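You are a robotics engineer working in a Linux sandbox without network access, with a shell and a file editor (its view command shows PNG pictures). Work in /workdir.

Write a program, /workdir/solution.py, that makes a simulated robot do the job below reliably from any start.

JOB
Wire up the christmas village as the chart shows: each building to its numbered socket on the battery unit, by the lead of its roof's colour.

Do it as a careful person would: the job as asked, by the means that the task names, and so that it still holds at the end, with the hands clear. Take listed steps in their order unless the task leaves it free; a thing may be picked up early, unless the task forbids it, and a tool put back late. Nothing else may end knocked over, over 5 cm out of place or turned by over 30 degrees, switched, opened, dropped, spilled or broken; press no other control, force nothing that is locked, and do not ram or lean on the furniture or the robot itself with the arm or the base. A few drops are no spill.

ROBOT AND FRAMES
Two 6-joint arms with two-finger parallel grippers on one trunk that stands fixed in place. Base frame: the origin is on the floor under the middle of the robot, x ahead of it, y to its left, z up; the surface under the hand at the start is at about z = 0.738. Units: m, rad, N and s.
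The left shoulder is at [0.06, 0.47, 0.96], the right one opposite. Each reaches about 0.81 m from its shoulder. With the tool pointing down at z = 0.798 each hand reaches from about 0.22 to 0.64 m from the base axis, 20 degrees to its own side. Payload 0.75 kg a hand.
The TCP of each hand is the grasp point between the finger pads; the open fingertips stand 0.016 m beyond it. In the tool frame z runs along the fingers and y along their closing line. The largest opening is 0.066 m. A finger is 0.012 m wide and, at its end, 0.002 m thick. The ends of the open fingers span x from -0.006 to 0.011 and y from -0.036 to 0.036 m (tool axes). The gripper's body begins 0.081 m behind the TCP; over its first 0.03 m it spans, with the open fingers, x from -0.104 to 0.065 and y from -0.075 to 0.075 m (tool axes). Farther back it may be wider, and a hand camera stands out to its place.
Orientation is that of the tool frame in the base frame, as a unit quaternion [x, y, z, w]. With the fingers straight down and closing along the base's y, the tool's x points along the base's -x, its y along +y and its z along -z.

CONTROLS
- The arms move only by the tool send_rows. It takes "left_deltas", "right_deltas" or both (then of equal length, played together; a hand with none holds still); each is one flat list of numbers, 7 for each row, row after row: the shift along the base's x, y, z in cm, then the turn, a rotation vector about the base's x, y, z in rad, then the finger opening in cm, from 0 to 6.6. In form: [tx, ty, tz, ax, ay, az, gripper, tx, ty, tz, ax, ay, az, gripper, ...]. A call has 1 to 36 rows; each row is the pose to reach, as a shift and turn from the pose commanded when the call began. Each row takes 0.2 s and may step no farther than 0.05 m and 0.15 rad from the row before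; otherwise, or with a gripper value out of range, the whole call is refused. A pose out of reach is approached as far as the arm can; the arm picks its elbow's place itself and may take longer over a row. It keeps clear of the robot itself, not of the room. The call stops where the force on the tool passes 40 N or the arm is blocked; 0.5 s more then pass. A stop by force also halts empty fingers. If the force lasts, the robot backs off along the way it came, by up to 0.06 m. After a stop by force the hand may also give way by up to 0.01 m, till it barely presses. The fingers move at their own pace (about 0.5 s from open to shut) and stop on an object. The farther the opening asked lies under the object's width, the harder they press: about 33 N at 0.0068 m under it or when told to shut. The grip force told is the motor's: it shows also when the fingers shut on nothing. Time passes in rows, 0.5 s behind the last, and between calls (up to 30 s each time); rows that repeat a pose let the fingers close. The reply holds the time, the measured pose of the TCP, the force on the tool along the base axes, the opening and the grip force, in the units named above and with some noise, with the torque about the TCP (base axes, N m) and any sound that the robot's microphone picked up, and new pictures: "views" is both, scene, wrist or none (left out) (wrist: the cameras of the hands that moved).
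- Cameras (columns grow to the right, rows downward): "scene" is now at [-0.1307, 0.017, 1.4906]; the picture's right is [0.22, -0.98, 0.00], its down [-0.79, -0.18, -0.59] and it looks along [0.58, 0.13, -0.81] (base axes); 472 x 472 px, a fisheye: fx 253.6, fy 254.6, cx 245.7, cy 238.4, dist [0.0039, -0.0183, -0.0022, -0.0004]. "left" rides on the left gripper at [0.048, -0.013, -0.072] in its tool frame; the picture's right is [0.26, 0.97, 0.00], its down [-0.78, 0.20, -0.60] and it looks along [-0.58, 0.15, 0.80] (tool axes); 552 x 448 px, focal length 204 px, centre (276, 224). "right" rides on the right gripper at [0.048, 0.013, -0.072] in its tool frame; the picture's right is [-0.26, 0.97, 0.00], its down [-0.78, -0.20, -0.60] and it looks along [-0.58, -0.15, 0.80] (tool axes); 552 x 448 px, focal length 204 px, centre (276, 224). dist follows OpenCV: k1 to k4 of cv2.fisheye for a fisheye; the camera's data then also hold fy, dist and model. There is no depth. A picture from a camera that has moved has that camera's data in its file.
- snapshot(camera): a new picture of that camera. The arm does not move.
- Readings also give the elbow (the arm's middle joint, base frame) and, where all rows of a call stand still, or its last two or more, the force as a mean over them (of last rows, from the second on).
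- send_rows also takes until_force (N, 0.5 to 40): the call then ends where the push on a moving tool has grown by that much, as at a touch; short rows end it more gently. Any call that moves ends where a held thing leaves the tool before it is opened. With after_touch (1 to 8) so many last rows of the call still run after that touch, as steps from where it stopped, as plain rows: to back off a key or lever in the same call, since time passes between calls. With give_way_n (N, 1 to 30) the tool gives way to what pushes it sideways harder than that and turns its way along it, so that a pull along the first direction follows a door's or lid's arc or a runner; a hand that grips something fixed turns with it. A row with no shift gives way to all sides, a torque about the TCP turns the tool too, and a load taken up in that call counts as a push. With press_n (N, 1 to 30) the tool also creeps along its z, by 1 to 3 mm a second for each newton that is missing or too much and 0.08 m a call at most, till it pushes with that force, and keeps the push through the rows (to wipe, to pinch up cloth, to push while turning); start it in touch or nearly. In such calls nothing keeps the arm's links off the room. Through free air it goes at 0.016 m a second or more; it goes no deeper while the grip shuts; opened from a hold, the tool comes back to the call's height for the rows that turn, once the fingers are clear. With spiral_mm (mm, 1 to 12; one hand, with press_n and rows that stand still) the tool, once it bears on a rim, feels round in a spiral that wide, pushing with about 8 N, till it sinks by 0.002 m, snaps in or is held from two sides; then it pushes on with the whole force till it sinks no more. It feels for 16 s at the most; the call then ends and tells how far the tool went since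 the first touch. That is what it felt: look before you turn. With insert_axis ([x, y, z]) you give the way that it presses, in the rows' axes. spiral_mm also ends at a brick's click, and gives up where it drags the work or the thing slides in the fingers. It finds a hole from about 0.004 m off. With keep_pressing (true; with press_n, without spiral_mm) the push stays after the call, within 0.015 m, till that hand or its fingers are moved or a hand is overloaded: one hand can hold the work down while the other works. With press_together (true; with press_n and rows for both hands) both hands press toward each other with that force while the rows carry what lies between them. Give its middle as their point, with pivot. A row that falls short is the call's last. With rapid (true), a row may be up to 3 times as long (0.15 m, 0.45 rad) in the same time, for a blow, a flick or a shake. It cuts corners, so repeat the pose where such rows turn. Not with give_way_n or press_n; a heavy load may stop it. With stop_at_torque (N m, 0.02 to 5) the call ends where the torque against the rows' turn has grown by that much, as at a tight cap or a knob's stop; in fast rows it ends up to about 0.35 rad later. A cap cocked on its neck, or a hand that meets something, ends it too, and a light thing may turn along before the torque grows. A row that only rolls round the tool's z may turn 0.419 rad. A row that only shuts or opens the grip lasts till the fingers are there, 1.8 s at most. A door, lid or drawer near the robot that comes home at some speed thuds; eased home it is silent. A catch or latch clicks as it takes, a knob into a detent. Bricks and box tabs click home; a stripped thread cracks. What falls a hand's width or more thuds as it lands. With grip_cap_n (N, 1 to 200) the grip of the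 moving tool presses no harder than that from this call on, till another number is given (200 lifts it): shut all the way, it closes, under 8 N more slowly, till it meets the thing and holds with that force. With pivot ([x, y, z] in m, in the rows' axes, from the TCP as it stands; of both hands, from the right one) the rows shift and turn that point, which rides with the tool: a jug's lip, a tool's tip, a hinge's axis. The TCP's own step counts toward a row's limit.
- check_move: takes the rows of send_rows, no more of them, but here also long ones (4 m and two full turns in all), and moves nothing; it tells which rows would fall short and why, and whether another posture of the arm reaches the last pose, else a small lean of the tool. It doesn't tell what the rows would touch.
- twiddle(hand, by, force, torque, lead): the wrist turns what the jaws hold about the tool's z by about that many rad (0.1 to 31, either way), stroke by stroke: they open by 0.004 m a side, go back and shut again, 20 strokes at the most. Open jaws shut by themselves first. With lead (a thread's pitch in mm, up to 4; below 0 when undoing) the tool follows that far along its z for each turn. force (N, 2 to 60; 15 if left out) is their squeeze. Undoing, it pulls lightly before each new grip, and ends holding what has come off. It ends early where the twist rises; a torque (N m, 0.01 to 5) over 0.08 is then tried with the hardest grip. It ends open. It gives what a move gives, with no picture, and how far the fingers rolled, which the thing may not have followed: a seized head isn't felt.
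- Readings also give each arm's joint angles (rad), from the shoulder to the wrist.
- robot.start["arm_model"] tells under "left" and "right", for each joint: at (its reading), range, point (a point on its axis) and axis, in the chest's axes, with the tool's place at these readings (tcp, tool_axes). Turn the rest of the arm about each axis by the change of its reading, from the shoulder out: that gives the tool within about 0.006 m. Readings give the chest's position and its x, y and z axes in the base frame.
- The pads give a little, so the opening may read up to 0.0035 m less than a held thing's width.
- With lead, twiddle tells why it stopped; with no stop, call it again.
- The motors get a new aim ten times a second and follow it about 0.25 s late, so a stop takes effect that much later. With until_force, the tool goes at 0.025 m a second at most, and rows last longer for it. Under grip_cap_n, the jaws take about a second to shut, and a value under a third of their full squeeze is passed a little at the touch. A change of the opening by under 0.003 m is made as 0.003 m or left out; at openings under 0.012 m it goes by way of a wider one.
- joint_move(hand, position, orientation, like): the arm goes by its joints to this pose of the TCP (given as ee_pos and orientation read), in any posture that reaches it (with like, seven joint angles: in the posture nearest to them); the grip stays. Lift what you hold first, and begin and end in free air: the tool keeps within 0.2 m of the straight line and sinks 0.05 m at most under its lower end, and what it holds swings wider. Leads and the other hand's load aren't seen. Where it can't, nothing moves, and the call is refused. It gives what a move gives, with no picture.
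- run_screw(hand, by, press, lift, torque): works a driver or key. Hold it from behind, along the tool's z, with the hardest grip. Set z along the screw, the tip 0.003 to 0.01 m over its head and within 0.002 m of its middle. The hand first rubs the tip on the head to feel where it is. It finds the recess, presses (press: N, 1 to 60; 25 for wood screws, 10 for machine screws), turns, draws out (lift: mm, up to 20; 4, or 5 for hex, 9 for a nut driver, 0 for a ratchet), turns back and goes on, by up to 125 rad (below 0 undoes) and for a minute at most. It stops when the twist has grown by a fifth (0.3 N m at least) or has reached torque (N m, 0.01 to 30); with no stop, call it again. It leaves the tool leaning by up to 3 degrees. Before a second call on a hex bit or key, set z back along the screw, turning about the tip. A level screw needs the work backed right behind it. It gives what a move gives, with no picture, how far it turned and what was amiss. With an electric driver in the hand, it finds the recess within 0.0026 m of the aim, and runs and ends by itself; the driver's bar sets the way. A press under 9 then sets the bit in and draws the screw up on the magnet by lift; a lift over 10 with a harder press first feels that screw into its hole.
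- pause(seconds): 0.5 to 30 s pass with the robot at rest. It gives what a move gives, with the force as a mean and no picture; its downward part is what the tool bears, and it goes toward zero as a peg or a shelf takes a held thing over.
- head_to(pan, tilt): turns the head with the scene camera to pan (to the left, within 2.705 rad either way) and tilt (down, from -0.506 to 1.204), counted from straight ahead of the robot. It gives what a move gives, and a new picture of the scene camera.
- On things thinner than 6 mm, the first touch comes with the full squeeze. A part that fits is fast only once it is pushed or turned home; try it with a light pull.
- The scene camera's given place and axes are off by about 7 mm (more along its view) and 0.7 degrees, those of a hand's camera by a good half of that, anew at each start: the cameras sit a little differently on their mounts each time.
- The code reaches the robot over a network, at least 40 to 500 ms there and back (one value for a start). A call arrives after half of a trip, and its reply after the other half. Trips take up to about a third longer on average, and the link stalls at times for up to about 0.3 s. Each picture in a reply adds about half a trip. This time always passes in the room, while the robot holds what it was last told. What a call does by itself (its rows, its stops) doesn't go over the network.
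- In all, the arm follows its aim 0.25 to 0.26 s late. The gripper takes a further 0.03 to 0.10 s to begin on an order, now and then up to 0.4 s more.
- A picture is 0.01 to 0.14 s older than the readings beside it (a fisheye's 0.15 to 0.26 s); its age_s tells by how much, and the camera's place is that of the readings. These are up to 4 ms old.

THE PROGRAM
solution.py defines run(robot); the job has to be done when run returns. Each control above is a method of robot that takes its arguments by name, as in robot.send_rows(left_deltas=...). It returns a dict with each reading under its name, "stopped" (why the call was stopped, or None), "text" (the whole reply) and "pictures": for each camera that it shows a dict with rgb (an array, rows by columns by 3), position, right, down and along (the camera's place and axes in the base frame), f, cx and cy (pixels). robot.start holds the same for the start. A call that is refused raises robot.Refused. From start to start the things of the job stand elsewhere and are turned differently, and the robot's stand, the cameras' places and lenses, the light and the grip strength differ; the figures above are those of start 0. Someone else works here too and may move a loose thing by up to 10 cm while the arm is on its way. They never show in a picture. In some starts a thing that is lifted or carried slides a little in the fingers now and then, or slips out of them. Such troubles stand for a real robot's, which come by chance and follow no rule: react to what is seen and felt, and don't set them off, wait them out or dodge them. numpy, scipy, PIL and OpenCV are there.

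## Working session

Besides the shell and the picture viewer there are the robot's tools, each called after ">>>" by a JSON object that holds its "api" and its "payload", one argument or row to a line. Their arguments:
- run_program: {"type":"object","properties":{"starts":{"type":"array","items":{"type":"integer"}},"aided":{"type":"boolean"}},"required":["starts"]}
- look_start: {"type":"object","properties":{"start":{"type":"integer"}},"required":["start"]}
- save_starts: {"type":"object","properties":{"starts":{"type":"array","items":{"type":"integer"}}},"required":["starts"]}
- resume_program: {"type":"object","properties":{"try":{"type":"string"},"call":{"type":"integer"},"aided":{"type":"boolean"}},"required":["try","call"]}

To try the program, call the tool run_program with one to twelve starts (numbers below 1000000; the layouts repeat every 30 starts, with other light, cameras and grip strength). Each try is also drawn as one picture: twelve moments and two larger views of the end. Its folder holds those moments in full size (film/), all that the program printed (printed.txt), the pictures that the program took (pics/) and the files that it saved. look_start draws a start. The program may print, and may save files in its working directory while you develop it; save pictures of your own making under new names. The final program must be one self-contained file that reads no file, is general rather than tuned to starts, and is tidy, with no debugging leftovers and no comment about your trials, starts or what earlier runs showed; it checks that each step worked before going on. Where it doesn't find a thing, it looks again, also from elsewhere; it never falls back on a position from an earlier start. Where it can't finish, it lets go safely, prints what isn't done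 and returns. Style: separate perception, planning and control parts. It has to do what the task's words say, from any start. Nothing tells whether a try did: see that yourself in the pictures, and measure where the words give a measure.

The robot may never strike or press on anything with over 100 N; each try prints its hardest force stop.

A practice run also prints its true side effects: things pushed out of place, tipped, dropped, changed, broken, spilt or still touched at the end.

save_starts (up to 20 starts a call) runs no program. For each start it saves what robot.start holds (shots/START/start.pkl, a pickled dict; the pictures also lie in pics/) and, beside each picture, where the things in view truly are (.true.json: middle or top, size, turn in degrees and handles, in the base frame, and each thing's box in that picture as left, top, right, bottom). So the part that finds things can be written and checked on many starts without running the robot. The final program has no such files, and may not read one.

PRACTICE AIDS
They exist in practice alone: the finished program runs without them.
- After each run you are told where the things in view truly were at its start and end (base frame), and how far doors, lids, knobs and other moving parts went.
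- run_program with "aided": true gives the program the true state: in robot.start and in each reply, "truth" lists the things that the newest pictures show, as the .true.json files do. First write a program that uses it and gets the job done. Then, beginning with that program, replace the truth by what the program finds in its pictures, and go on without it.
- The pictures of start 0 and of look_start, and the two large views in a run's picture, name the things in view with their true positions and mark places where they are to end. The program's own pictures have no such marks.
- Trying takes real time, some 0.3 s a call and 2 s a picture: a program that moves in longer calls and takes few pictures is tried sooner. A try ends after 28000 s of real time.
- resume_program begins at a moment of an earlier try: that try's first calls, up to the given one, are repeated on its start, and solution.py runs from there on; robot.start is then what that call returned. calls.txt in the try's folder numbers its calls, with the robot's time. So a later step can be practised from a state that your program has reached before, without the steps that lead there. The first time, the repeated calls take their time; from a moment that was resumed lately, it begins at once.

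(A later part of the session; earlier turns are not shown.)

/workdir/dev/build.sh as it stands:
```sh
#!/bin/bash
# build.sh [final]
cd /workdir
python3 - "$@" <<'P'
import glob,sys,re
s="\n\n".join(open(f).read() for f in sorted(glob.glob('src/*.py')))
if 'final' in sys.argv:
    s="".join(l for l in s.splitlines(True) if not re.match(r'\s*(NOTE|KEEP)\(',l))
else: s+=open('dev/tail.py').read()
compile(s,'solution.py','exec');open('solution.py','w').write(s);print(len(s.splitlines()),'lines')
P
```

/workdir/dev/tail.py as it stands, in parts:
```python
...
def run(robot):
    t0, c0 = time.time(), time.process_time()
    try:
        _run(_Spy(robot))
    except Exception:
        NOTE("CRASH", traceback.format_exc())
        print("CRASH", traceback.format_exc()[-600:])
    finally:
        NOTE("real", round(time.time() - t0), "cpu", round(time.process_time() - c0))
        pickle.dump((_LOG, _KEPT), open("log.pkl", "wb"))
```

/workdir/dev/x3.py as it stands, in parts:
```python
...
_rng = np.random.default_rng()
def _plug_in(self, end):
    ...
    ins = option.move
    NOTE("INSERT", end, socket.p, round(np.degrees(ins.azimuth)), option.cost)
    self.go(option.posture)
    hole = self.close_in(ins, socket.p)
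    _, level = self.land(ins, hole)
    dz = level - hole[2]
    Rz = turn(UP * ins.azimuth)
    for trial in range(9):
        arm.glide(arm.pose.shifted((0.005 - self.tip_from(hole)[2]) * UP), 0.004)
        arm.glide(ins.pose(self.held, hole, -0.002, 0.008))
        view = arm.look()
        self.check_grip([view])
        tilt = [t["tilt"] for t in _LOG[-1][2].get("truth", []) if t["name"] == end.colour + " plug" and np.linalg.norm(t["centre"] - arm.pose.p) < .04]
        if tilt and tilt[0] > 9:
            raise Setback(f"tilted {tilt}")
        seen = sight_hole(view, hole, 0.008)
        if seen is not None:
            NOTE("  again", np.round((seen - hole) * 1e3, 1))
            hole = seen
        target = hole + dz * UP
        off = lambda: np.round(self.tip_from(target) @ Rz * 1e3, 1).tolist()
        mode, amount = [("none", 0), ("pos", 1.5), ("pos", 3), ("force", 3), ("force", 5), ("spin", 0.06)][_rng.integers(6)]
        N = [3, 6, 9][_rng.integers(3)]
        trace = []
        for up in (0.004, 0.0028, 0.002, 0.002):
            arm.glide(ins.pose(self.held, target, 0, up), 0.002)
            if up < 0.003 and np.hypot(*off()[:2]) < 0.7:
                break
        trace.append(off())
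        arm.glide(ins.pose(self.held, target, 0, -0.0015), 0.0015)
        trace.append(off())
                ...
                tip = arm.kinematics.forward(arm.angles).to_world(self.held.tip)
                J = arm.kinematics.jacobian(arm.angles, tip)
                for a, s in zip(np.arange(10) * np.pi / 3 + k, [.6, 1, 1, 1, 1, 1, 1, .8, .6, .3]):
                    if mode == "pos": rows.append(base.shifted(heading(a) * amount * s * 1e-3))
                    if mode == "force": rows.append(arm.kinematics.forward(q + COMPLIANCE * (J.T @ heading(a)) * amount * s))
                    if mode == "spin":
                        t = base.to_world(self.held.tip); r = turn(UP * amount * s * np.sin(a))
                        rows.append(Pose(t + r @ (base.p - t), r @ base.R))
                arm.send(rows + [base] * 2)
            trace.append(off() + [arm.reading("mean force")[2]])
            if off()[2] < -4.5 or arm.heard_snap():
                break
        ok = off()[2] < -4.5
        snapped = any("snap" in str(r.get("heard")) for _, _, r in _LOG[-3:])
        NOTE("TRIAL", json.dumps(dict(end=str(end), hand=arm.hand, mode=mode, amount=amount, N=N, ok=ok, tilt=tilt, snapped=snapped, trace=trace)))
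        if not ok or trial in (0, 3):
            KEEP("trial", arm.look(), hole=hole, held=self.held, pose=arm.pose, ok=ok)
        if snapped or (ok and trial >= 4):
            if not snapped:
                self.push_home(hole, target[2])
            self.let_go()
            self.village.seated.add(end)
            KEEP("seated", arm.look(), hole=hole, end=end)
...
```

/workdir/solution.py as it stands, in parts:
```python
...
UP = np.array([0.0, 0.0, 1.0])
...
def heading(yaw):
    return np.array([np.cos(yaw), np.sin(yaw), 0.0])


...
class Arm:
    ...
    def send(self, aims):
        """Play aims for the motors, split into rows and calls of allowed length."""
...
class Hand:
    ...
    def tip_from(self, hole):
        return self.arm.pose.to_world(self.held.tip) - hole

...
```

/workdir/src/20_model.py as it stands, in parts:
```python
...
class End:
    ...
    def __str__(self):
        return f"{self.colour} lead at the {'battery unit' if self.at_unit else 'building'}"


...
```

>>> {"api": "run_program", "payload": {
  "starts": [0,1,3,5,6,8],
  "aided": true
}}

```text
start 0: the program ran to its end; ended at 309 s after 145 calls; force stops 0; side effects: village red lead b is still touched; picture: runs/020_start0/film.png
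truly, at the start (base frame, m): red lead middle [0.354, 0.387, 0.74]; red plug middle [0.287, 0.242, 0.744], turned 162.0 degrees; red plug middle [0.323, 0.231, 0.744], turned 162.0 degrees; blue lead middle [0.303, 0.279, 0.741]; blue plug middle [0.289, 0.14, 0.744], turned 178.0 degrees; blue plug middle [0.328, 0.138, 0.744], turned 178.0 degrees; yellow lead middle [0.465, 0.38, 0.74]; yellow plug middle [0.438, 0.239, 0.744], turned 176.0 degrees; yellow plug middle [0.474, 0.236, 0.744], turned 176.0 degrees; green lead middle [0.317, -0.203, 0.74]; green plug middle [0.246, -0.078, 0.744], turned 23.0 degrees; green plug middle [0.281, -0.064, 0.744], turned 23.0 degrees; orange lead middle [0.329, -0.306, 0.741]; orange plug middle [0.339, -0.164, 0.744], turned -15.0 degrees; orange plug middle [0.38, -0.17, 0.744], turned -5.0 degrees; purple lead middle [0.443, -0.313, 0.74]
truly, at the end (base frame, m): red lead middle [0.441, 0.411, 0.752]; red plug middle [0.595, 0.405, 0.779], turned 119.0 degrees; blue lead middle [0.424, 0.328, 0.742]; yellow lead middle [0.465, 0.38, 0.74]; green lead middle [0.317, -0.203, 0.74]; orange lead middle [0.329, -0.306, 0.741]; orange plug middle [0.339, -0.164, 0.744], turned -15.0 degrees; orange plug middle [0.38, -0.17, 0.744], turned -5.0 degrees; purple lead middle [0.443, -0.313, 0.74]; purple plug middle [0.421, -0.168, 0.744], turned 25.0 degrees; purple plug middle [0.455, -0.153, 0.744], turned 25.0 degrees; model bakery middle [0.633, 0.416, 0.793], turned -68.0 degrees; model church middle [0.608, 0.262, 0.817], turned -94.0 degrees; model cottage middle [0.572, 0.131, 0.787], turned -87.0 degrees; battery unit middle [0.416, 0.058, 0.756], turned -82.0 degrees; model school middle [0.576, -0.031, 0.793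], turned -73.0 degrees
CRASH ~^^
  File "solution.py", line 1863, in _some
    self.attempt(end)
    ~~~~~~~~~~~~^^^^^
  File "solution.py", line 1669, in attempt
    self.connect(end)
    ~~~~~~~~~~~~^^^^^
  File "solution.py", line 1697, in connect
    self.holder().plug_in(end)
    ~~~~~~~~~~~~~~~~~~~~~^^^^^
  File "solution.py", line 1842, in _plug_in
    trace.append(off() + [arm.reading("mean force")[2]])
                          ~~~~~~~~~~~^^^^^^^^^^^^^^
  File "solution.py", line 1174, in reading
    return self.reply[f"{self.hand}_{name}"]
           ~~~~~~~~~~^^^^^^^^^^^^^^^^^^^^^^^
KeyError: 'left_mean force'

start 1: the program ran to its end; ended at 445 s after 230 calls; force stops 0; side effects: village blue lead a is still touched; picture: runs/020_start1/film.png
truly, at the start (base frame, m): red lead middle [0.264, 0.224, 0.743]; red plug middle [0.221, 0.071, 0.747], turned 171.0 degrees; red plug middle [0.258, 0.065, 0.747], turned 171.0 degrees; blue lead middle [0.407, 0.24, 0.743]; blue plug middle [0.353, 0.122, 0.747], turned 138.0 degrees; blue plug middle [0.382, 0.096, 0.747], turned 138.0 degrees; yellow lead middle [0.46, 0.223, 0.743]; yellow plug middle [0.426, 0.083, 0.747], turned 173.0 degrees; yellow plug middle [0.462, 0.078, 0.747], turned 173.0 degrees; green lead middle [0.29, -0.464, 0.743]; green plug middle [0.234, -0.332, 0.747], turned 16.0 degrees; green plug middle [0.27, -0.321, 0.747], turned 16.0 degrees; orange lead middle [0.351, -0.429, 0.743]; orange plug middle [0.322, -0.288, 0.747], turned 4.0 degrees; orange plug middle [0.359, -0.286, 0.747], turned 1.0 degrees; purple lead middle [0.384, -0.487, 0.744]
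truly, at the end (base frame, m): red lead middle [0.356, 0.269, 0.758]; red plug middle [0.522, 0.258, 0.774], turned 106.0 degrees; blue lead middle [0.32, 0.09, 0.767]; blue plug middle [0.369, -0.014, 0.795], turned 89.0 degrees; blue plug middle [0.39, 0.088, 0.747], turned 165.0 degrees; yellow lead middle [0.46, 0.223, 0.743]; yellow plug middle [0.425, 0.083, 0.747], turned 173.0 degrees; yellow plug middle [0.462, 0.078, 0.747], turned 173.0 degrees; green lead middle [0.29, -0.464, 0.743]; green plug middle [0.234, -0.332, 0.747], turned 16.0 degrees; green plug middle [0.27, -0.321, 0.747], turned 16.0 degrees; orange lead middle [0.351, -0.429, 0.743]; orange plug middle [0.322, -0.288, 0.747], turned 4.0 degrees; orange plug middle [0.359, -0.286, 0.747], turned 1.0 degrees; purple lead middle [0.384, -0.487, 0.744]; purple plug middle [0.4, -0.344, 0.747], turned -12.0 degrees
CRASH ~^^
  File "solution.py", line 1863, in _some
    self.attempt(end)
    ~~~~~~~~~~~~^^^^^
  File "solution.py", line 1669, in attempt
    self.connect(end)
    ~~~~~~~~~~~~^^^^^
  File "solution.py", line 1697, in connect
    self.holder().plug_in(end)
    ~~~~~~~~~~~~~~~~~~~~~^^^^^
  File "solution.py", line 1842, in _plug_in
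    trace.append(off() + [arm.reading("mean force")[2]])
                          ~~~~~~~~~~~^^^^^^^^^^^^^^
  File "solution.py", line 1174, in reading
    return self.reply[f"{self.hand}_{name}"]
           ~~~~~~~~~~^^^^^^^^^^^^^^^^^^^^^^^
KeyError: 'left_mean force'

start 3: the program ran to its end; ended at 427 s after 241 calls; force stops 0; side effects: village blue lead b is still touched; picture: runs/020_start3/film.png
truly, at the start (base frame, m): red lead middle [0.368, 0.243, 0.749]; red plug middle [0.279, 0.113, 0.752], turned 150.0 degrees; red plug middle [0.31, 0.094, 0.752], turned 150.0 degrees; blue lead middle [0.406, 0.35, 0.748]; blue plug middle [0.392, 0.206, 0.752], turned -174.0 degrees; blue plug middle [0.439, 0.21, 0.752], turned 175.0 degrees; yellow lead middle [0.509, 0.306, 0.748]; yellow plug middle [0.486, 0.163, 0.752], turned 178.0 degrees; yellow plug middle [0.523, 0.162, 0.752], turned 178.0 degrees; green lead middle [0.286, -0.34, 0.748]; green plug middle [0.312, -0.198, 0.752], turned -18.0 degrees; green plug middle [0.347, -0.21, 0.752], turned -18.0 degrees; orange lead middle [0.38, -0.219, 0.748]; orange plug middle [0.293, -0.103, 0.752], turned 23.0 degrees; orange plug middle [0.328, -0.089, 0.752], turned 23.0 degrees; purple lead middle [0.5, -0.336, 0.748]
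truly, at the end (base frame, m): red lead middle [0.497, 0.279, 0.763]; red plug middle [0.661, 0.327, 0.779], turned 60.0 degrees; blue lead middle [0.501, 0.223, 0.777]; blue plug middle [0.455, 0.094, 0.801], turned 81.0 degrees; yellow lead middle [0.508, 0.306, 0.748]; yellow plug middle [0.485, 0.163, 0.752], turned 178.0 degrees; yellow plug middle [0.523, 0.162, 0.752], turned 178.0 degrees; green lead middle [0.286, -0.34, 0.748]; green plug middle [0.312, -0.198, 0.752], turned -18.0 degrees; green plug middle [0.347, -0.21, 0.752], turned -18.0 degrees; orange lead middle [0.38, -0.219, 0.748]; purple lead middle [0.5, -0.336, 0.748]; purple plug middle [0.477, -0.188, 0.752], turned 20.0 degrees; purple plug middle [0.513, -0.176, 0.752], turned 20.0 degrees; battery unit middle [0.435, -0.005, 0.764], turned -99.0 degrees; model cottage middle [0.602, 0.057, 0.795], turned -96.0 degrees
CRASH ~^^
  File "solution.py", line 1863, in _some
    self.attempt(end)
    ~~~~~~~~~~~~^^^^^
  File "solution.py", line 1669, in attempt
    self.connect(end)
    ~~~~~~~~~~~~^^^^^
  File "solution.py", line 1697, in connect
    self.holder().plug_in(end)
    ~~~~~~~~~~~~~~~~~~~~~^^^^^
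  File "solution.py", line 1842, in _plug_in
    trace.append(off() + [arm.reading("mean force")[2]])
                          ~~~~~~~~~~~^^^^^^^^^^^^^^
  File "solution.py", line 1174, in reading
    return self.reply[f"{self.hand}_{name}"]
           ~~~~~~~~~~^^^^^^^^^^^^^^^^^^^^^^^
KeyError: 'left_mean force'

start 5: the program ran to its end; ended at 262 s after 152 calls; force stops 0; side effects: village red lead b is still touched; picture: runs/020_start5/film.png
truly, at the start (base frame, m): red lead middle [0.359, 0.335, 0.749]; red plug middle [0.294, 0.189, 0.752], turned 169.0 degrees; red plug middle [0.335, 0.177, 0.752], turned 164.0 degrees; blue lead middle [0.292, 0.226, 0.748]; blue plug middle [0.301, 0.083, 0.752], turned -170.0 degrees; blue plug middle [0.339, 0.09, 0.752], turned -170.0 degrees; yellow lead middle [0.449, 0.351, 0.748]; yellow plug middle [0.461, 0.208, 0.752], turned -168.0 degrees; yellow plug middle [0.498, 0.215, 0.752], turned -168.0 degrees; green lead middle [0.382, -0.359, 0.748]; green plug middle [0.333, -0.223, 0.752], turned 13.0 degrees; green plug middle [0.369, -0.216, 0.752], turned 13.0 degrees; orange lead middle [0.446, -0.34, 0.748]; orange plug middle [0.417, -0.199, 0.752], turned 3.0 degrees; orange plug middle [0.454, -0.196, 0.752], turned 3.0 degrees; purple lead middle [0.558, -0.335, 0.748]
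truly, at the end (base frame, m): red lead middle [0.421, 0.389, 0.764]; red plug middle [0.562, 0.379, 0.786], turned 106.0 degrees; blue lead middle [0.293, 0.226, 0.748]; yellow lead middle [0.45, 0.351, 0.748]; green lead middle [0.382, -0.359, 0.748]; green plug middle [0.333, -0.223, 0.752], turned 13.0 degrees; green plug middle [0.369, -0.216, 0.752], turned 13.0 degrees; orange lead middle [0.446, -0.34, 0.748]; orange plug middle [0.417, -0.199, 0.752], turned 3.0 degrees; orange plug middle [0.454, -0.196, 0.752], turned 3.0 degrees; purple lead middle [0.558, -0.335, 0.748]; purple plug middle [0.499, -0.187, 0.752], turned 15.0 degrees; model bakery middle [0.602, 0.376, 0.801], turned -92.0 degrees; model church middle [0.605, 0.233, 0.825], turned -79.0 degrees; model cottage middle [0.619, 0.107, 0.795], turned -81.0 degrees; battery unit middle [0.46, -0.009, 0.764], turned -106.0 degrees
CRASH ~^^
  File "solution.py", line 1863, in _some
    self.attempt(end)
    ~~~~~~~~~~~~^^^^^
  File "solution.py", line 1669, in attempt
    self.connect(end)
    ~~~~~~~~~~~~^^^^^
  File "solution.py", line 1697, in connect
    self.holder().plug_in(end)
    ~~~~~~~~~~~~~~~~~~~~~^^^^^
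  File "solution.py", line 1842, in _plug_in
    trace.append(off() + [arm.reading("mean force")[2]])
                          ~~~~~~~~~~~^^^^^^^^^^^^^^
  File "solution.py", line 1174, in reading
    return self.reply[f"{self.hand}_{name}"]
           ~~~~~~~~~~^^^^^^^^^^^^^^^^^^^^^^^
KeyError: 'left_mean force'

start 6: the program ran to its end; ended at 288 s after 154 calls; force stops 0; side effects: village red lead b is still touched; village blue lead is still touched; picture: runs/020_start6/film.png
truly, at the start (base frame, m): red lead middle [0.441, 0.33, 0.734]; red plug middle [0.33, 0.216, 0.736], turned 143.0 degrees; red plug middle [0.361, 0.195, 0.736], turned 142.0 degrees; blue lead middle [0.341, 0.253, 0.733]; blue plug middle [0.327, 0.114, 0.736], turned 178.0 degrees; blue plug middle [0.366, 0.113, 0.736], turned 178.0 degrees; yellow lead middle [0.504, 0.326, 0.732]; yellow plug middle [0.483, 0.176, 0.736], turned 176.0 degrees; yellow plug middle [0.523, 0.19, 0.736], turned 176.0 degrees; green lead middle [0.234, -0.314, 0.731]; green plug middle [0.268, -0.174, 0.736], turned -22.0 degrees; green plug middle [0.303, -0.188, 0.736], turned -22.0 degrees; orange lead middle [0.366, -0.34, 0.732]; orange plug middle [0.343, -0.198, 0.736], turned 2.0 degrees; orange plug middle [0.381, -0.197, 0.736], turned 2.0 degrees; purple lead middle [0.47, -0.36, 0.732]
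truly, at the end (base frame, m): red lead middle [0.51, 0.405, 0.755]; red plug middle [0.582, 0.365, 0.771], turned 114.0 degrees; blue lead middle [0.483, 0.319, 0.75]; yellow lead middle [0.505, 0.326, 0.732]; green lead middle [0.234, -0.314, 0.731]; green plug middle [0.268, -0.174, 0.736], turned -22.0 degrees; green plug middle [0.303, -0.188, 0.736], turned -22.0 degrees; orange lead middle [0.366, -0.34, 0.732]; orange plug middle [0.343, -0.198, 0.736], turned 2.0 degrees; orange plug middle [0.381, -0.197, 0.736], turned 2.0 degrees; purple lead middle [0.47, -0.36, 0.732]; purple plug middle [0.462, -0.201, 0.736], turned -4.0 degrees; purple plug middle [0.5, -0.204, 0.736], turned -4.0 degrees; model bakery middle [0.621, 0.358, 0.785], turned -95.0 degrees; model church middle [0.636, 0.205, 0.809], turned -94.0 degrees; model cottage middle [0.64, 0.058, 0.779], turned -79.0 degrees
CRASH ~^^
  File "solution.py", line 1863, in _some
    self.attempt(end)
    ~~~~~~~~~~~~^^^^^
  File "solution.py", line 1669, in attempt
    self.connect(end)
    ~~~~~~~~~~~~^^^^^
  File "solution.py", line 1697, in connect
    self.holder().plug_in(end)
    ~~~~~~~~~~~~~~~~~~~~~^^^^^
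  File "solution.py", line 1842, in _plug_in
    trace.append(off() + [arm.reading("mean force")[2]])
                          ~~~~~~~~~~~^^^^^^^^^^^^^^
  File "solution.py", line 1174, in reading
    return self.reply[f"{self.hand}_{name}"]
           ~~~~~~~~~~^^^^^^^^^^^^^^^^^^^^^^^
KeyError: 'left_mean force'

start 8: the program ran to its end; ended at 270 s after 136 calls; force stops 0; side effects: village red lead b is still touched; picture: runs/020_start8/film.png
truly, at the start (base frame, m): red lead middle [0.274, 0.247, 0.743]; red plug middle [0.23, 0.094, 0.747], turned 171.0 degrees; red plug middle [0.267, 0.088, 0.747], turned 171.0 degrees; blue lead middle [0.412, 0.334, 0.743]; blue plug middle [0.353, 0.202, 0.747], turned 162.0 degrees; blue plug middle [0.389, 0.191, 0.747], turned 162.0 degrees; yellow lead middle [0.463, 0.358, 0.743]; yellow plug middle [0.439, 0.218, 0.747], turned 173.0 degrees; yellow plug middle [0.475, 0.212, 0.747], turned 178.0 degrees; green lead middle [0.268, -0.276, 0.743]; green plug middle [0.244, -0.134, 0.747], turned 2.0 degrees; green plug middle [0.282, -0.133, 0.747], turned 2.0 degrees; orange lead middle [0.378, -0.37, 0.743]; orange plug middle [0.366, -0.227, 0.747], turned -3.0 degrees; orange plug middle [0.404, -0.229, 0.747], turned -3.0 degrees; purple lead middle [0.465, -0.378, 0.743]
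truly, at the end (base frame, m): red lead middle [0.379, 0.304, 0.759]; red plug middle [0.558, 0.332, 0.778], turned 105.0 degrees; blue lead middle [0.412, 0.334, 0.743]; yellow lead middle [0.463, 0.358, 0.743]; green lead middle [0.268, -0.276, 0.743]; green plug middle [0.282, -0.133, 0.747], turned 2.0 degrees; orange lead middle [0.378, -0.37, 0.743]; orange plug middle [0.366, -0.227, 0.747], turned -3.0 degrees; orange plug middle [0.404, -0.229, 0.747], turned -3.0 degrees; purple lead middle [0.465, -0.378, 0.743]; purple plug middle [0.445, -0.229, 0.747], turned 18.0 degrees; purple plug middle [0.481, -0.217, 0.747], turned 18.0 degrees; model bakery middle [0.598, 0.337, 0.796], turned -82.0 degrees; model church middle [0.576, 0.193, 0.82], turned -81.0 degrees; model cottage middle [0.572, 0.066, 0.79], turned -90.0 degrees; model school middle [0.535, -0.053, 0.796], turned -91.0 degrees
CRASH ~^^
  File "solution.py", line 1863, in _some
    self.attempt(end)
    ~~~~~~~~~~~~^^^^^
  File "solution.py", line 1669, in attempt
    self.connect(end)
    ~~~~~~~~~~~~^^^^^
  File "solution.py", line 1697, in connect
    self.holder().plug_in(end)
    ~~~~~~~~~~~~~~~~~~~~~^^^^^
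  File "solution.py", line 1842, in _plug_in
    trace.append(off() + [arm.reading("mean force")[2]])
                          ~~~~~~~~~~~^^^^^^^^^^^^^^
  File "solution.py", line 1174, in reading
    return self.reply[f"{self.hand}_{name}"]
           ~~~~~~~~~~^^^^^^^^^^^^^^^^^^^^^^^
KeyError: 'left_mean force'
```

```bash
cd /workdir && sed -i 's/traceback.format_exc()\[-600:\]/traceback.format_exc()[-120:]/' dev/tail.py && for s in 0 1 3 5 6 8; do echo == $s; grep -h "TRIAL\|HOME\|SETBACK\| press \|real" runs/020_start$s/notes.txt | sed -e 's/"//g; s/end: //; s/ lead at the//; s/hand: //; s/, /,/g' | cut -c1-260; done
```

```text
== 0
[145 308.7] real 262 cpu 13
== 1
[144 310.6] TRIAL {red building,left,mode: spin,amount: 0.06,N: 6,ok: true,tilt: [1],snapped: false,trace: [[0.2,0.6,1.8],[0.3,-0.5,-1.3],[-5.2,5.2,-5.0,6.24]]}
[154 324.4] TRIAL {red building,left,mode: force,amount: 3,N: 9,ok: true,tilt: [1],snapped: false,trace: [[-1.5,0.0,0.4],[-2.4,0.8,-4.5],[-2.9,1.1,-6.6,8.92]]}
[163 338.8] TRIAL {red building,left,mode: pos,amount: 3,N: 6,ok: true,tilt: [1],snapped: false,trace: [[-1.8,1.5,-1.2],[-2.7,1.8,-5.0],[-3.2,2.6,-6.4,6.05]]}
[172 351.8] TRIAL {red building,left,mode: force,amount: 5,N: 9,ok: true,tilt: [1],snapped: false,trace: [[-1.0,-0.1,1.2],[-2.2,1.2,-5.6],[-2.1,1.8,-7.5,8.76]]}
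[182 366.5] TRIAL {red building,left,mode: force,amount: 5,N: 3,ok: true,tilt: [2],snapped: false,trace: [[-1.6,0.7,-0.6],[-1.4,0.9,-4.4],[-1.8,1.8,-6.8,2.8]]}
[183 368.0]   press 7 [-3.   2.3 -8.3]
[184 369.4]   HOME True 7 8.3
[230 444.7] real 410 cpu 13
== 3
[145 288.4] TRIAL {red building,left,mode: none,amount: 0,N: 3,ok: false,tilt: [5],snapped: false,trace: [[-0.1,0.3,1.2],[0.4,0.2,-0.6],[-0.2,-0.9,-1.0,0.13],[0.3,-1.0,-2.5,5.01],[0.8,-0.9,-2.7,6.06],[0.7,-0.9,-2.7,6.36],[0.7,-0.9,-2.7,5.88]]}
[155 300.9] TRIAL {red building,left,mode: pos,amount: 1.5,N: 9,ok: true,tilt: [5],snapped: false,trace: [[0.5,-0.9,1.9],[0.9,-1.2,-0.3],[-1.4,-0.5,-4.8,9.8]]}
[164 313.2] TRIAL {red building,left,mode: force,amount: 3,N: 9,ok: true,tilt: [5],snapped: false,trace: [[-2.3,-1.4,-1.4],[-1.7,-0.8,-3.6],[-2.2,-0.9,-5.0,10.85]]}
[173 325.7] TRIAL {red building,left,mode: force,amount: 5,N: 9,ok: true,tilt: [4],snapped: false,trace: [[-1.2,-0.0,-1.0],[-0.8,-0.3,-4.3],[-1.2,-0.7,-5.3,11.82]]}
[186 342.9] TRIAL {red building,left,mode: spin,amount: 0.06,N: 3,ok: true,tilt: [3],snapped: false,trace: [[-1.3,-1.0,-1.3],[-1.1,-1.2,-4.4],[-1.1,-1.1,-4.5,6.12],[-1.2,-1.1,-4.5,4.71],[-1.1,-1.2,-4.5,5.0],[-1.2,-1.1,-4.6,6.73]]}
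[187 344.2]   press 7 [-1.8  0.1 -4.6]
[188 345.6]   press 10 [-3.2  1.1 -7.9]
[189 346.9]   HOME True 10 7.9
[241 427.4] real 510 cpu 16
== 5
[142 249.3] TRIAL {red building,left,mode: none,amount: 0,N: 3,ok: false,tilt: [1],snapped: false,trace: [[0.2,-0.5,1.9],[-0.8,-0.3,-0.5],[-0.8,-0.2,-0.6,6.96],[-0.7,-0.3,-0.7,8.62],[-0.3,-0.1,-0.7,9.25],[-0.2,-0.1,-0.7,8.39],[-0.2,-0.1,-0.7,6.8]]}
[152 261.8] real 227 cpu 12
== 6
[145 275.0] TRIAL {red building,left,mode: none,amount: 0,N: 9,ok: false,tilt: [0],snapped: false,trace: [[-0.6,0.6,0.8],[-0.2,0.4,-0.1],[0.1,0.4,-0.3,15.3],[0.6,0.3,-0.6,15.51],[0.4,0.5,-0.7,15.6],[0.4,0.5,-0.7,15.8],[0.4,0.6,-0.7,14.62]]}
[154 287.9] real 319 cpu 11
== 8
[136 270.3] real 211 cpu 12
```

```bash
cd /workdir && python3 - <<'E'
p='dev/x3.py';s=open(p).read()
s=s.replace('arm.send(rows + [base] * 2)','arm.send(rows + [base] * 3)')
s=s.replace('[("none", 0), ("pos", 1.5), ("pos", 3), ("force", 3), ("force", 5), ("spin", 0.06)][_rng.integers(6)]','[("pos", 2), ("pos", 3.5), ("force", 2), ("force", 4)][_rng.integers(4)]')
s=s.replace('N = [3, 6, 9][_rng.integers(3)]','N = [2.5, 6][_rng.integers(2)]')
s=s.replace('target = hole + dz * UP','bias = heading(_rng.uniform(0, 6.3)) * 0.0015 * (trial > 0)\n        target = hole + dz * UP + Rz @ bias')
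s=s.replace('tilt=tilt,','tilt=tilt, bias=np.round(bias[:2] * 1e3, 1).tolist(), trial=trial,')
s=s.replace('(0.005 - self.tip_from(hole)[2])','(0.008 - self.tip_from(hole)[2])')
open(p,'w').write(s)
E
dev/build.sh && cat dev/x3.py >> solution.py
```

```text
1785 lines
```

>>> {"api": "run_program", "payload": {
  "starts": [0,5,6,8],
  "aided": true
}}

```text
start 0: the program ran to its end; ended at 1312 s after 668 calls; force stops 0; side effects: village purple lead a is still touched; picture: runs/021_start0/film.png
truly, at the start (base frame, m): red lead middle [0.354, 0.387, 0.74]; red plug middle [0.287, 0.242, 0.744], turned 162.0 degrees; red plug middle [0.323, 0.231, 0.744], turned 162.0 degrees; blue lead middle [0.303, 0.279, 0.741]; blue plug middle [0.289, 0.14, 0.744], turned 178.0 degrees; blue plug middle [0.328, 0.138, 0.744], turned 178.0 degrees; yellow lead middle [0.465, 0.38, 0.74]; yellow plug middle [0.438, 0.239, 0.744], turned 176.0 degrees; yellow plug middle [0.474, 0.236, 0.744], turned 176.0 degrees; green lead middle [0.317, -0.203, 0.74]; green plug middle [0.246, -0.078, 0.744], turned 23.0 degrees; green plug middle [0.281, -0.064, 0.744], turned 23.0 degrees; orange lead middle [0.329, -0.306, 0.741]; orange plug middle [0.339, -0.164, 0.744], turned -15.0 degrees; orange plug middle [0.38, -0.17, 0.744], turned -5.0 degrees; purple lead middle [0.443, -0.313, 0.74]
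truly, at the end (base frame, m): red lead middle [0.404, 0.402, 0.741]; red plug middle [0.48, 0.358, 0.744], turned 162.0 degrees; blue lead middle [0.386, 0.308, 0.743]; blue plug middle [0.299, 0.181, 0.744], turned 144.0 degrees; blue plug middle [0.356, 0.191, 0.744], turned 137.0 degrees; yellow lead middle [0.461, 0.38, 0.74]; yellow plug middle [0.436, 0.24, 0.744], turned -179.0 degrees; yellow plug middle [0.474, 0.236, 0.744], turned 176.0 degrees; green lead middle [0.317, -0.203, 0.74]; green plug middle [0.246, -0.078, 0.744], turned 23.0 degrees; orange lead middle [0.41, -0.309, 0.742]; orange plug middle [0.367, -0.176, 0.744], turned 31.0 degrees; orange plug middle [0.398, -0.17, 0.745], turned 3.0 degrees; purple lead middle [0.457, -0.338, 0.742]; purple plug middle [0.462, -0.243, 0.756], turned 10.0 degrees; purple plug middle [0.455, -0.155, 0.744], turned 20.0 degrees

start 5: the program ran to its end; ended at 964 s after 618 calls; force stops 1, the hardest at 43 N; side effects: none; picture: runs/021_start5/film.png
truly, at the start (base frame, m): red lead middle [0.359, 0.335, 0.749]; red plug middle [0.294, 0.189, 0.752], turned 169.0 degrees; red plug middle [0.335, 0.177, 0.752], turned 164.0 degrees; blue lead middle [0.292, 0.226, 0.748]; blue plug middle [0.301, 0.083, 0.752], turned -170.0 degrees; blue plug middle [0.339, 0.09, 0.752], turned -170.0 degrees; yellow lead middle [0.449, 0.351, 0.748]; yellow plug middle [0.461, 0.208, 0.752], turned -168.0 degrees; yellow plug middle [0.498, 0.215, 0.752], turned -168.0 degrees; green lead middle [0.382, -0.359, 0.748]; green plug middle [0.333, -0.223, 0.752], turned 13.0 degrees; green plug middle [0.369, -0.216, 0.752], turned 13.0 degrees; orange lead middle [0.446, -0.34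, 0.748]; orange plug middle [0.417, -0.199, 0.752], turned 3.0 degrees; orange plug middle [0.454, -0.196, 0.752], turned 3.0 degrees; purple lead middle [0.558, -0.335, 0.748]
truly, at the end (base frame, m): red lead middle [0.402, 0.354, 0.75]; blue lead middle [0.354, 0.233, 0.748]; blue plug middle [0.403, 0.112, 0.752], turned 142.0 degrees; yellow lead middle [0.45, 0.351, 0.748]; yellow plug middle [0.499, 0.214, 0.752], turned -170.0 degrees; green lead middle [0.382, -0.359, 0.748]; orange lead middle [0.554, -0.227, 0.787]; orange plug middle [0.516, -0.43, 0.752], turned 151.0 degrees; purple lead middle [0.581, -0.379, 0.779]; model mill middle [0.63, -0.367, 0.812], turned -80.0 degrees; model inn middle [0.643, -0.201, 0.806], turned -77.0 degrees; model school middle [0.646, -0.059, 0.801], turned -77.0 degrees; battery unit middle [0.459, -0.012, 0.764], turned -106.0 degrees; model bakery middle [0.586, 0.378, 0.801], turned -94.0 degrees

start 6: the program ran to its end; ended at 645 s after 339 calls; force stops 2, the hardest at 42 N; side effects: village hub is still touched; village blue lead a is still touched; picture: runs/021_start6/film.png
truly, at the start (base frame, m): red lead middle [0.441, 0.33, 0.734]; red plug middle [0.33, 0.216, 0.736], turned 143.0 degrees; red plug middle [0.361, 0.195, 0.736], turned 142.0 degrees; blue lead middle [0.341, 0.253, 0.733]; blue plug middle [0.327, 0.114, 0.736], turned 178.0 degrees; blue plug middle [0.366, 0.113, 0.736], turned 178.0 degrees; yellow lead middle [0.504, 0.326, 0.732]; yellow plug middle [0.483, 0.176, 0.736], turned 176.0 degrees; yellow plug middle [0.523, 0.19, 0.736], turned 176.0 degrees; green lead middle [0.234, -0.314, 0.731]; green plug middle [0.268, -0.174,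 0.736], turned -22.0 degrees; green plug middle [0.303, -0.188, 0.736], turned -22.0 degrees; orange lead middle [0.366, -0.34, 0.732]; orange plug middle [0.343, -0.198, 0.736], turned 2.0 degrees; orange plug middle [0.381, -0.197, 0.736], turned 2.0 degrees; purple lead middle [0.47, -0.36, 0.732]
truly, at the end (base frame, m): red lead middle [0.475, 0.396, 0.733]; red plug middle [0.51, 0.286, 0.736], turned 144.0 degrees; blue lead middle [0.464, 0.203, 0.742]; blue plug middle [0.403, 0.158, 0.775], turned -27.0 degrees; blue plug middle [0.59, 0.28, 0.737], turned -67.0 degrees; yellow lead middle [0.507, 0.327, 0.732]; yellow plug middle [0.484, 0.179, 0.736], turned 173.0 degrees; yellow plug middle [0.524, 0.191, 0.736], turned 172.0 degrees; green lead middle [0.234, -0.314, 0.731]; green plug middle [0.268, -0.174, 0.736], turned -22.0 degrees; green plug middle [0.303, -0.188, 0.736], turned -22.0 degrees; orange lead middle [0.366, -0.34, 0.732]; orange plug middle [0.343, -0.198, 0.736], turned 2.0 degrees; orange plug middle [0.381, -0.197, 0.736], turned 2.0 degrees; purple lead middle [0.47, -0.36, 0.732]; purple plug middle [0.462, -0.201, 0.736], turned -4.0 degrees

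start 8: the program ran to its end; ended at 842 s after 458 calls; force stops 1, the hardest at 42 N; side effects: village blue lead b is still touched; village blue lead is still touched; picture: runs/021_start8/film.png
truly, at the start (base frame, m): red lead middle [0.274, 0.247, 0.743]; red plug middle [0.23, 0.094, 0.747], turned 171.0 degrees; red plug middle [0.267, 0.088, 0.747], turned 171.0 degrees; blue lead middle [0.412, 0.334, 0.743]; blue plug middle [0.353, 0.202, 0.747], turned 162.0 degrees; blue plug middle [0.389, 0.191, 0.747], turned 162.0 degrees; yellow lead middle [0.463, 0.358, 0.743]; yellow plug middle [0.439, 0.218, 0.747], turned 173.0 degrees; yellow plug middle [0.475, 0.212, 0.747], turned 178.0 degrees; green lead middle [0.268, -0.276, 0.743]; green plug middle [0.244, -0.134, 0.747], turned 2.0 degrees; green plug middle [0.282, -0.133, 0.747], turned 2.0 degrees; orange lead middle [0.378, -0.37, 0.743]; orange plug middle [0.366, -0.227, 0.747], turned -3.0 degrees; orange plug middle [0.404, -0.229, 0.747], turned -3.0 degrees; purple lead middle [0.465, -0.378, 0.743]
truly, at the end (base frame, m): red lead middle [0.302, 0.294, 0.744]; red plug middle [0.461, 0.265, 0.747], turned 170.0 degrees; blue lead middle [0.408, 0.261, 0.781]; blue plug middle [0.398, 0.187, 0.795], turned 135.0 degrees; yellow lead middle [0.454, 0.319, 0.744]; yellow plug middle [0.443, 0.155, 0.747], turned 165.0 degrees; yellow plug middle [0.476, 0.211, 0.747], turned 170.0 degrees; green lead middle [0.268, -0.276, 0.743]; green plug middle [0.282, -0.133, 0.747], turned 2.0 degrees; orange lead middle [0.378, -0.37, 0.743]; orange plug middle [0.366, -0.227, 0.747], turned -3.0 degrees; orange plug middle [0.404, -0.229, 0.747], turned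 -3.0 degrees; purple lead middle [0.465, -0.378, 0.743]; purple plug middle [0.445, -0.229, 0.747], turned 18.0 degrees; purple plug middle [0.481, -0.217, 0.747], turned 18.0 degrees; battery unit middle [0.395, 0.088, 0.759], turned -89.0 degrees
```

```bash
cd /workdir && cat > dev/trials.py <<'E'
import sys,json,glob
for f in sorted(glob.glob(f'/workdir/runs/{sys.argv[1]}*/notes.txt')):
    print('==',f.split('/')[-2])
    for l in open(f):
        if 'TRIAL' in l:
            t=json.loads(l[l.index('{'):]);tr=t['trace'];b=t.get('bias',[0,0])
            fm=lambda v:'%.1f,%.1f,%.1f'%(v[0]+b[0],v[1]+b[1],v[2])+(' F%.0f'%v[3] if len(v)>3 else '')
            print(l.split()[0][1:],t['end'][:3]+t['end'][-1],t['mode'][0]+str(t['amount']),'N',t['N'],'t',t['tilt'],'OK' if t['ok'] else '--',len(tr)-2,'|',' | '.join(fm(v) for v in ([tr[1],tr[2],tr[-1]] if len(tr)>3 else tr[1:])))
        elif any(k in l for k in('HOME','SETBACK','RECOVERY','TROUBLE')): print('    ',l.strip()[:130])
E
python3 dev/trials.py 021
```

```text
== 021_start0
150 redg f2 N 2.5 t [0] -- 5 | 1.1,0.5,0.1 | -2.9,2.1,-1.2 F1 | 1.2,0.9,-4.1 F7
     [154 None] SETBACK red lead at the building tilted [14]
209 blut f2 N 6 t [2] -- 5 | 0.4,-0.5,0.1 | -2.2,0.1,-0.2 F3 | -2.2,0.9,-1.9 F3
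228 blut f2 N 2.5 t [7] -- 5 | 2.0,-1.5,-0.5 | 0.7,0.3,-0.5 F1 | 3.5,-1.1,-0.8 F6
246 blut p3.5 N 2.5 t [1] OK 5 | 0.6,0.5,-0.2 | -2.0,2.1,-0.1 F-0 | 2.4,0.0,-4.8 F7
     [249 None] SETBACK blue lead at the battery unit tilted [33]
309 orat p2 N 6 t [0] -- 5 | -0.1,0.5,-0.8 | -1.6,-0.0,-1.3 F2 | -1.2,0.8,-4.4 F12
328 orat f4 N 2.5 t [1] -- 5 | -2.3,-1.4,-4.1 | -2.3,-1.7,-4.0 F7 | -2.5,-1.7,-4.2 F6
346 orat f2 N 6 t [1] -- 5 | 0.1,-2.9,-4.1 | 0.1,-3.4,-4.1 F12 | -0.1,-3.3,-4.5 F11
365 orat f4 N 2.5 t [1] -- 5 | 1.8,-3.6,-4.2 | 1.8,-3.9,-4.3 F9 | 1.5,-4.1,-4.2 F5
383 orat p3.5 N 6 t [0] -- 5 | 1.2,-3.2,-4.2 | 0.7,-3.7,-4.3 F10 | -0.1,-3.6,-4.5 F11
400 orat f4 N 2.5 t [2] -- 5 | -0.4,-4.3,-4.4 | -0.6,-4.6,-4.3 F6 | -0.6,-4.6,-4.5 F5
418 orat p3.5 N 2.5 t [3] -- 5 | -1.1,-4.7,-4.2 | -0.9,-4.8,-4.1 F4 | -0.7,-5.0,-4.5 F7
434 orat f4 N 6 t [3] -- 5 | 0.4,-3.6,-4.2 | 0.3,-4.1,-4.4 F11 | 0.3,-4.2,-4.5 F10
453 orat f4 N 2.5 t [4] -- 5 | 0.4,-3.6,-2.0 | -0.5,-3.8,-4.2 F4 | -0.7,-4.2,-4.3 F6
     [454 None] SETBACK orange lead at the battery unit no luck
507 purg f2 N 6 t [1] OK 2 | 0.5,2.4,0.1 | -2.7,-1.0,-2.1 F2 | -1.6,-0.5,-4.6 F12
526 purg f4 N 2.5 t [2] -- 5 | 0.2,-0.2,-3.7 | 0.2,-0.6,-3.8 F9 | -0.5,-1.5,-4.1 F6
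545 purg f2 N 2.5 t [2] -- 5 | 0.2,-1.2,-3.2 | 0.1,-1.5,-3.3 F7 | -0.4,-1.8,-3.6 F6
564 purg p2 N 6 t [3] -- 5 | 0.5,-1.9,-3.1 | 0.3,-2.2,-3.5 F8 | 0.1,-2.2,-3.7 F10
579 purg p3.5 N 6 t [2] -- 5 | -0.5,-1.1,-3.2 | -0.4,-1.2,-4.3 F11 | -0.4,-1.2,-4.5 F11
598 purg p2 N 2.5 t [2] -- 5 | 0.2,-0.8,-3.6 | 0.4,-0.7,-3.4 F5 | 0.2,-0.9,-3.6 F6
617 purg p2 N 6 t [2] -- 5 | -2.7,-1.6,-2.6 | -2.5,-1.8,-4.2 F11 | -2.9,-2.2,-4.4 F10
636 purg p2 N 6 t [2] -- 5 | -1.8,-1.6,-2.2 | -2.6,-2.3,-3.9 F9 | -2.8,-2.6,-4.3 F10
655 purg f2 N 6 t [2] -- 5 | 0.4,0.9,-2.4 | -0.4,0.4,-3.8 F7 | -0.5,0.2,-4.3 F10
     [656 None] SETBACK purple lead at the building no luck
     [667 1311.3] RECOVERY FAILED the right hand felt nothing under it
== 021_start5
143 redg p2 N 6 t [0] OK 2 | 0.0,-1.1,-0.3 | -2.8,0.4,-1.7 F2 | -1.1,-0.8,-4.9 F10
155 redg f2 N 6 t [5] OK 2 | -1.1,-0.3,-3.8 | -1.6,0.1,-4.4 F9 | -2.0,0.3,-4.7 F10
170 redg f4 N 2.5 t [3] -- 5 | -2.4,0.6,-4.0 | -2.8,1.7,-4.3 F6 | -3.2,2.2,-4.5 F8
182 redg f4 N 6 t [3] OK 2 | -2.4,-0.6,-3.7 | -2.8,-0.2,-4.3 F8 | -3.5,0.0,-4.8 F9
197 redg p2 N 6 t [2] -- 5 | 0.2,-1.4,-4.0 | 0.2,-1.2,-4.5 F10 | 0.2,-1.2,-4.5 F9
216 redg p2 N 2.5 t [2] -- 5 | -2.1,2.6,-3.6 | -2.0,2.7,-3.9 F7 | -2.5,2.9,-4.0 F5
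235 redg p3.5 N 2.5 t [1] -- 5 | -1.1,1.8,-3.3 | -2.0,2.2,-3.8 F8 | -4.8,3.6,-4.4 F6
254 redg p3.5 N 2.5 t [1] -- 5 | -3.2,0.9,-3.4 | -3.6,1.3,-3.9 F8 | -5.3,3.3,-4.5 F8
273 redg f2 N 2.5 t [1] -- 5 | -1.7,-0.9,-3.8 | -2.1,-0.5,-3.9 F5 | -3.3,0.8,-4.2 F7
     [274 None] SETBACK red lead at the building no luck
334 blut f2 N 2.5 t [0] -- 5 | 0.2,-0.1,-0.1 | -2.8,0.7,-0.7 F-0 | 0.2,-1.0,-2.4 F6
351 blut f2 N 2.5 t [8] -- 5 | 2.0,-0.8,-0.4 | -0.4,1.6,-1.0 F0 | 2.7,-0.7,-3.1 F7
     [355 None] SETBACK blue lead at the battery unit tilted [15]
409 orat p2 N 6 t [1] OK 2 | 0.1,0.2,-0.5 | -1.0,-0.1,-4.2 F7 | -1.0,-0.1,-4.7 F10
424 orat p2 N 6 t [1] -- 5 | -1.5,-2.9,-3.5 | -1.7,-2.8,-4.4 F10 | -1.7,-2.8,-4.5 F9
435 orat p3.5 N 6 t [1] OK 2 | 0.3,-4.1,-3.7 | 0.3,-4.2,-4.5 F11 | 0.3,-4.1,-4.6 F10
453 orat p2 N 2.5 t [2] -- 5 | 0.0,-4.7,-3.7 | -0.1,-4.7,-3.9 F6 | -0.2,-4.8,-4.0 F6
469 orat p2 N 6 t [1] -- 5 | -0.2,-5.9,-3.2 | -0.4,-6.1,-4.2 F9 | -0.4,-6.0,-4.5 F11
488 orat f4 N 2.5 t [1] -- 5 | 0.0,-4.4,-4.0 | -0.1,-4.6,-4.2 F5 | -0.1,-4.4,-4.3 F6
499 orat f4 N 6 t [1] OK 2 | -0.7,-2.5,-2.1 | -1.9,-2.8,-4.5 F11 | -2.1,-2.9,-4.6 F10
     [503 804.4]   HOME True 13 9.3
552 purg f2 N 6 t [1] -- 5 | 0.1,0.2,0.1 | -1.8,0.5,-4.0 F9 | -1.8,0.7,-4.5 F10
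570 purg p2 N 6 t [1] -- 5 | -3.3,-1.6,-3.5 | -3.7,-1.4,-4.2 F10 | -3.8,-1.3,-4.5 F10
583 purg f2 N 6 t [1] OK 2 | -0.2,-2.1,-3.9 | 0.1,-2.0,-4.4 F11 | -0.1,-2.1,-4.6 F11
593 purg p3.5 N 6 t [0] OK 1 | 1.3,0.0,-3.7 | 1.2,0.0,-4.7 F11
606 purg f4 N 6 t [0] OK 3 | -3.8,0.4,-3.5 | -4.2,0.4,-4.4 F11 | -4.2,0.4,-4.6 F11
     [615 957.9] TROUBLE stopped in row 3 (right hand): the force on the tool passed its limit at 43 N (the readings are from after the
     [615 957.9] SETBACK purple lead at the building the right arm did not arrive: stopped in row 3 (right hand): the force on the tool
     [617 963.5] TROUBLE stopped in row 10 (right hand): the held thing left the tool; the commanded pose is now the measured one [-2.7
     [617 963.5] RECOVERY FAILED the right arm did not arrive: stopped in row 10 (right hand): the held thing left the tool; the comman
== 021_start6
     [16 32.7] TROUBLE right hand out of reach, approached as far as the arm can [-1.2, -1.7, 0.0]
149 redg f4 N 2.5 t [1] -- 5 | 1.1,-0.2,-0.1 | -3.4,1.8,-1.2 F-0 | 1.0,0.5,-4.1 F6
     [153 None] SETBACK red lead at the building tilted [13]
210 blut p3.5 N 2.5 t [2] -- 5 | 0.5,0.1,-0.7 | -1.9,0.5,-3.0 F7 | -0.3,0.8,-4.3 F10
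227 blut p3.5 N 6 t [0] OK 4 | -2.0,0.9,-3.9 | -2.0,1.1,-4.1 F10 | -2.2,1.2,-4.7 F11
237 blut f4 N 6 t [1] OK 1 | -2.7,2.9,-4.3 | -2.8,3.2,-4.6 F12
254 blut f2 N 6 t [0] -- 5 | -1.2,2.7,-4.1 | -1.4,2.9,-4.3 F9 | -1.5,3.1,-4.5 F7
273 blut f2 N 2.5 t [1] -- 5 | -0.8,2.7,-3.9 | -1.4,3.1,-4.0 F7 | -1.9,3.1,-4.2 F8
292 blut p2 N 2.5 t [1] -- 5 | 1.5,3.4,-3.9 | 1.4,3.4,-3.9 F5 | 1.2,3.5,-4.0 F5
311 blut p3.5 N 2.5 t [1] -- 5 | 1.0,2.4,-1.3 | -0.1,3.1,-4.0 F7 | -1.5,3.4,-4.1 F5
325 blut p3.5 N 6 t [1] OK 3 | -2.2,3.5,-3.8 | -3.2,4.1,-4.4 F11 | -3.5,3.9,-4.6 F10
     [334 633.0] TROUBLE stopped in row 3 (left hand): the force on the tool passed its limit at 42 N (the readings are from after the 
     [334 633.0] SETBACK blue lead at the battery unit the left arm did not arrive: stopped in row 3 (left hand): the force on the tool
     [338 644.2] TROUBLE stopped in row 6 (left hand): the force on the tool passed its limit at 40 N (the readings are from after the 
     [338 644.2] RECOVERY FAILED the left arm did not arrive: stopped in row 6 (left hand): the force on the tool passed its limit at 4
== 021_start8
     [61 134.9] TROUBLE left hand out of reach, approached as far as the arm can [0.5, -0.6, 1.1]
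145 redg f4 N 2.5 t [0] -- 5 | -1.0,-0.3,-0.4 | 0.5,0.6,-2.5 F4 | 0.1,0.3,-3.6 F8
164 redg f4 N 2.5 t [1] -- 5 | -0.5,0.4,-3.3 | -0.6,0.7,-3.4 F6 | -1.2,1.2,-3.4 F5
183 redg p2 N 2.5 t [1] -- 5 | -2.6,1.0,-3.0 | -2.4,0.7,-3.5 F8 | -2.8,1.2,-3.7 F5
202 redg p2 N 6 t [1] -- 5 | -1.2,-0.2,-3.3 | -1.4,0.1,-3.7 F9 | -1.8,0.4,-3.9 F9
221 redg p2 N 6 t [1] -- 5 | -1.5,1.9,-3.3 | -1.3,2.0,-3.5 F8 | -1.4,2.1,-3.7 F9
240 redg p2 N 6 t [1] -- 5 | -1.6,1.6,-2.9 | -1.3,1.8,-4.1 F11 | -1.4,2.1,-4.2 F10
259 redg p3.5 N 2.5 t [1] -- 5 | -2.8,0.6,-3.8 | -3.1,0.9,-3.9 F8 | -3.9,1.3,-4.1 F5
278 redg p2 N 6 t [0] -- 5 | -1.7,-1.0,-3.6 | -1.7,-0.7,-4.1 F11 | -1.7,-0.4,-4.0 F9
296 redg p3.5 N 2.5 t [0] -- 5 | -2.6,-0.4,-3.2 | -3.0,0.3,-3.4 F8 | -3.9,1.0,-3.7 F5
     [297 None] SETBACK red lead at the building no luck
356 blut f4 N 2.5 t [2] -- 5 | 0.6,0.8,-0.3 | -1.1,-0.8,-1.9 F4 | -1.9,-1.1,-3.5 F7
375 blut f4 N 2.5 t [0] -- 5 | -1.9,0.3,-3.3 | -1.9,0.5,-3.7 F6 | -2.2,0.7,-4.0 F7
394 blut p2 N 2.5 t [1] -- 5 | 0.2,1.7,-2.8 | -0.1,1.8,-3.8 F6 | -0.4,2.0,-3.9 F6
409 blut p3.5 N 6 t [1] OK 3 | 0.3,2.7,-3.5 | 0.3,3.0,-4.3 F10 | 0.3,3.1,-4.6 F10
425 blut p3.5 N 6 t [1] -- 5 | 0.9,3.0,-4.2 | 0.9,3.2,-4.3 F11 | 0.8,3.2,-4.5 F9
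442 blut f2 N 6 t [1] OK 4 | -2.3,3.8,-4.3 | -2.5,4.2,-4.4 F10 | -2.6,4.1,-4.6 F10
     [452 829.9]   HOME False 31 15.7
     [453 None] SETBACK blue lead at the battery unit the plug did not go home
     [457 841.5] TROUBLE stopped in row 4 (left hand): the force on the tool passed its limit at 42 N (the readings are from after the 
     [457 841.5] RECOVERY FAILED the left arm did not arrive: stopped in row 4 (left hand): the force on the tool passed its limit at 4
```

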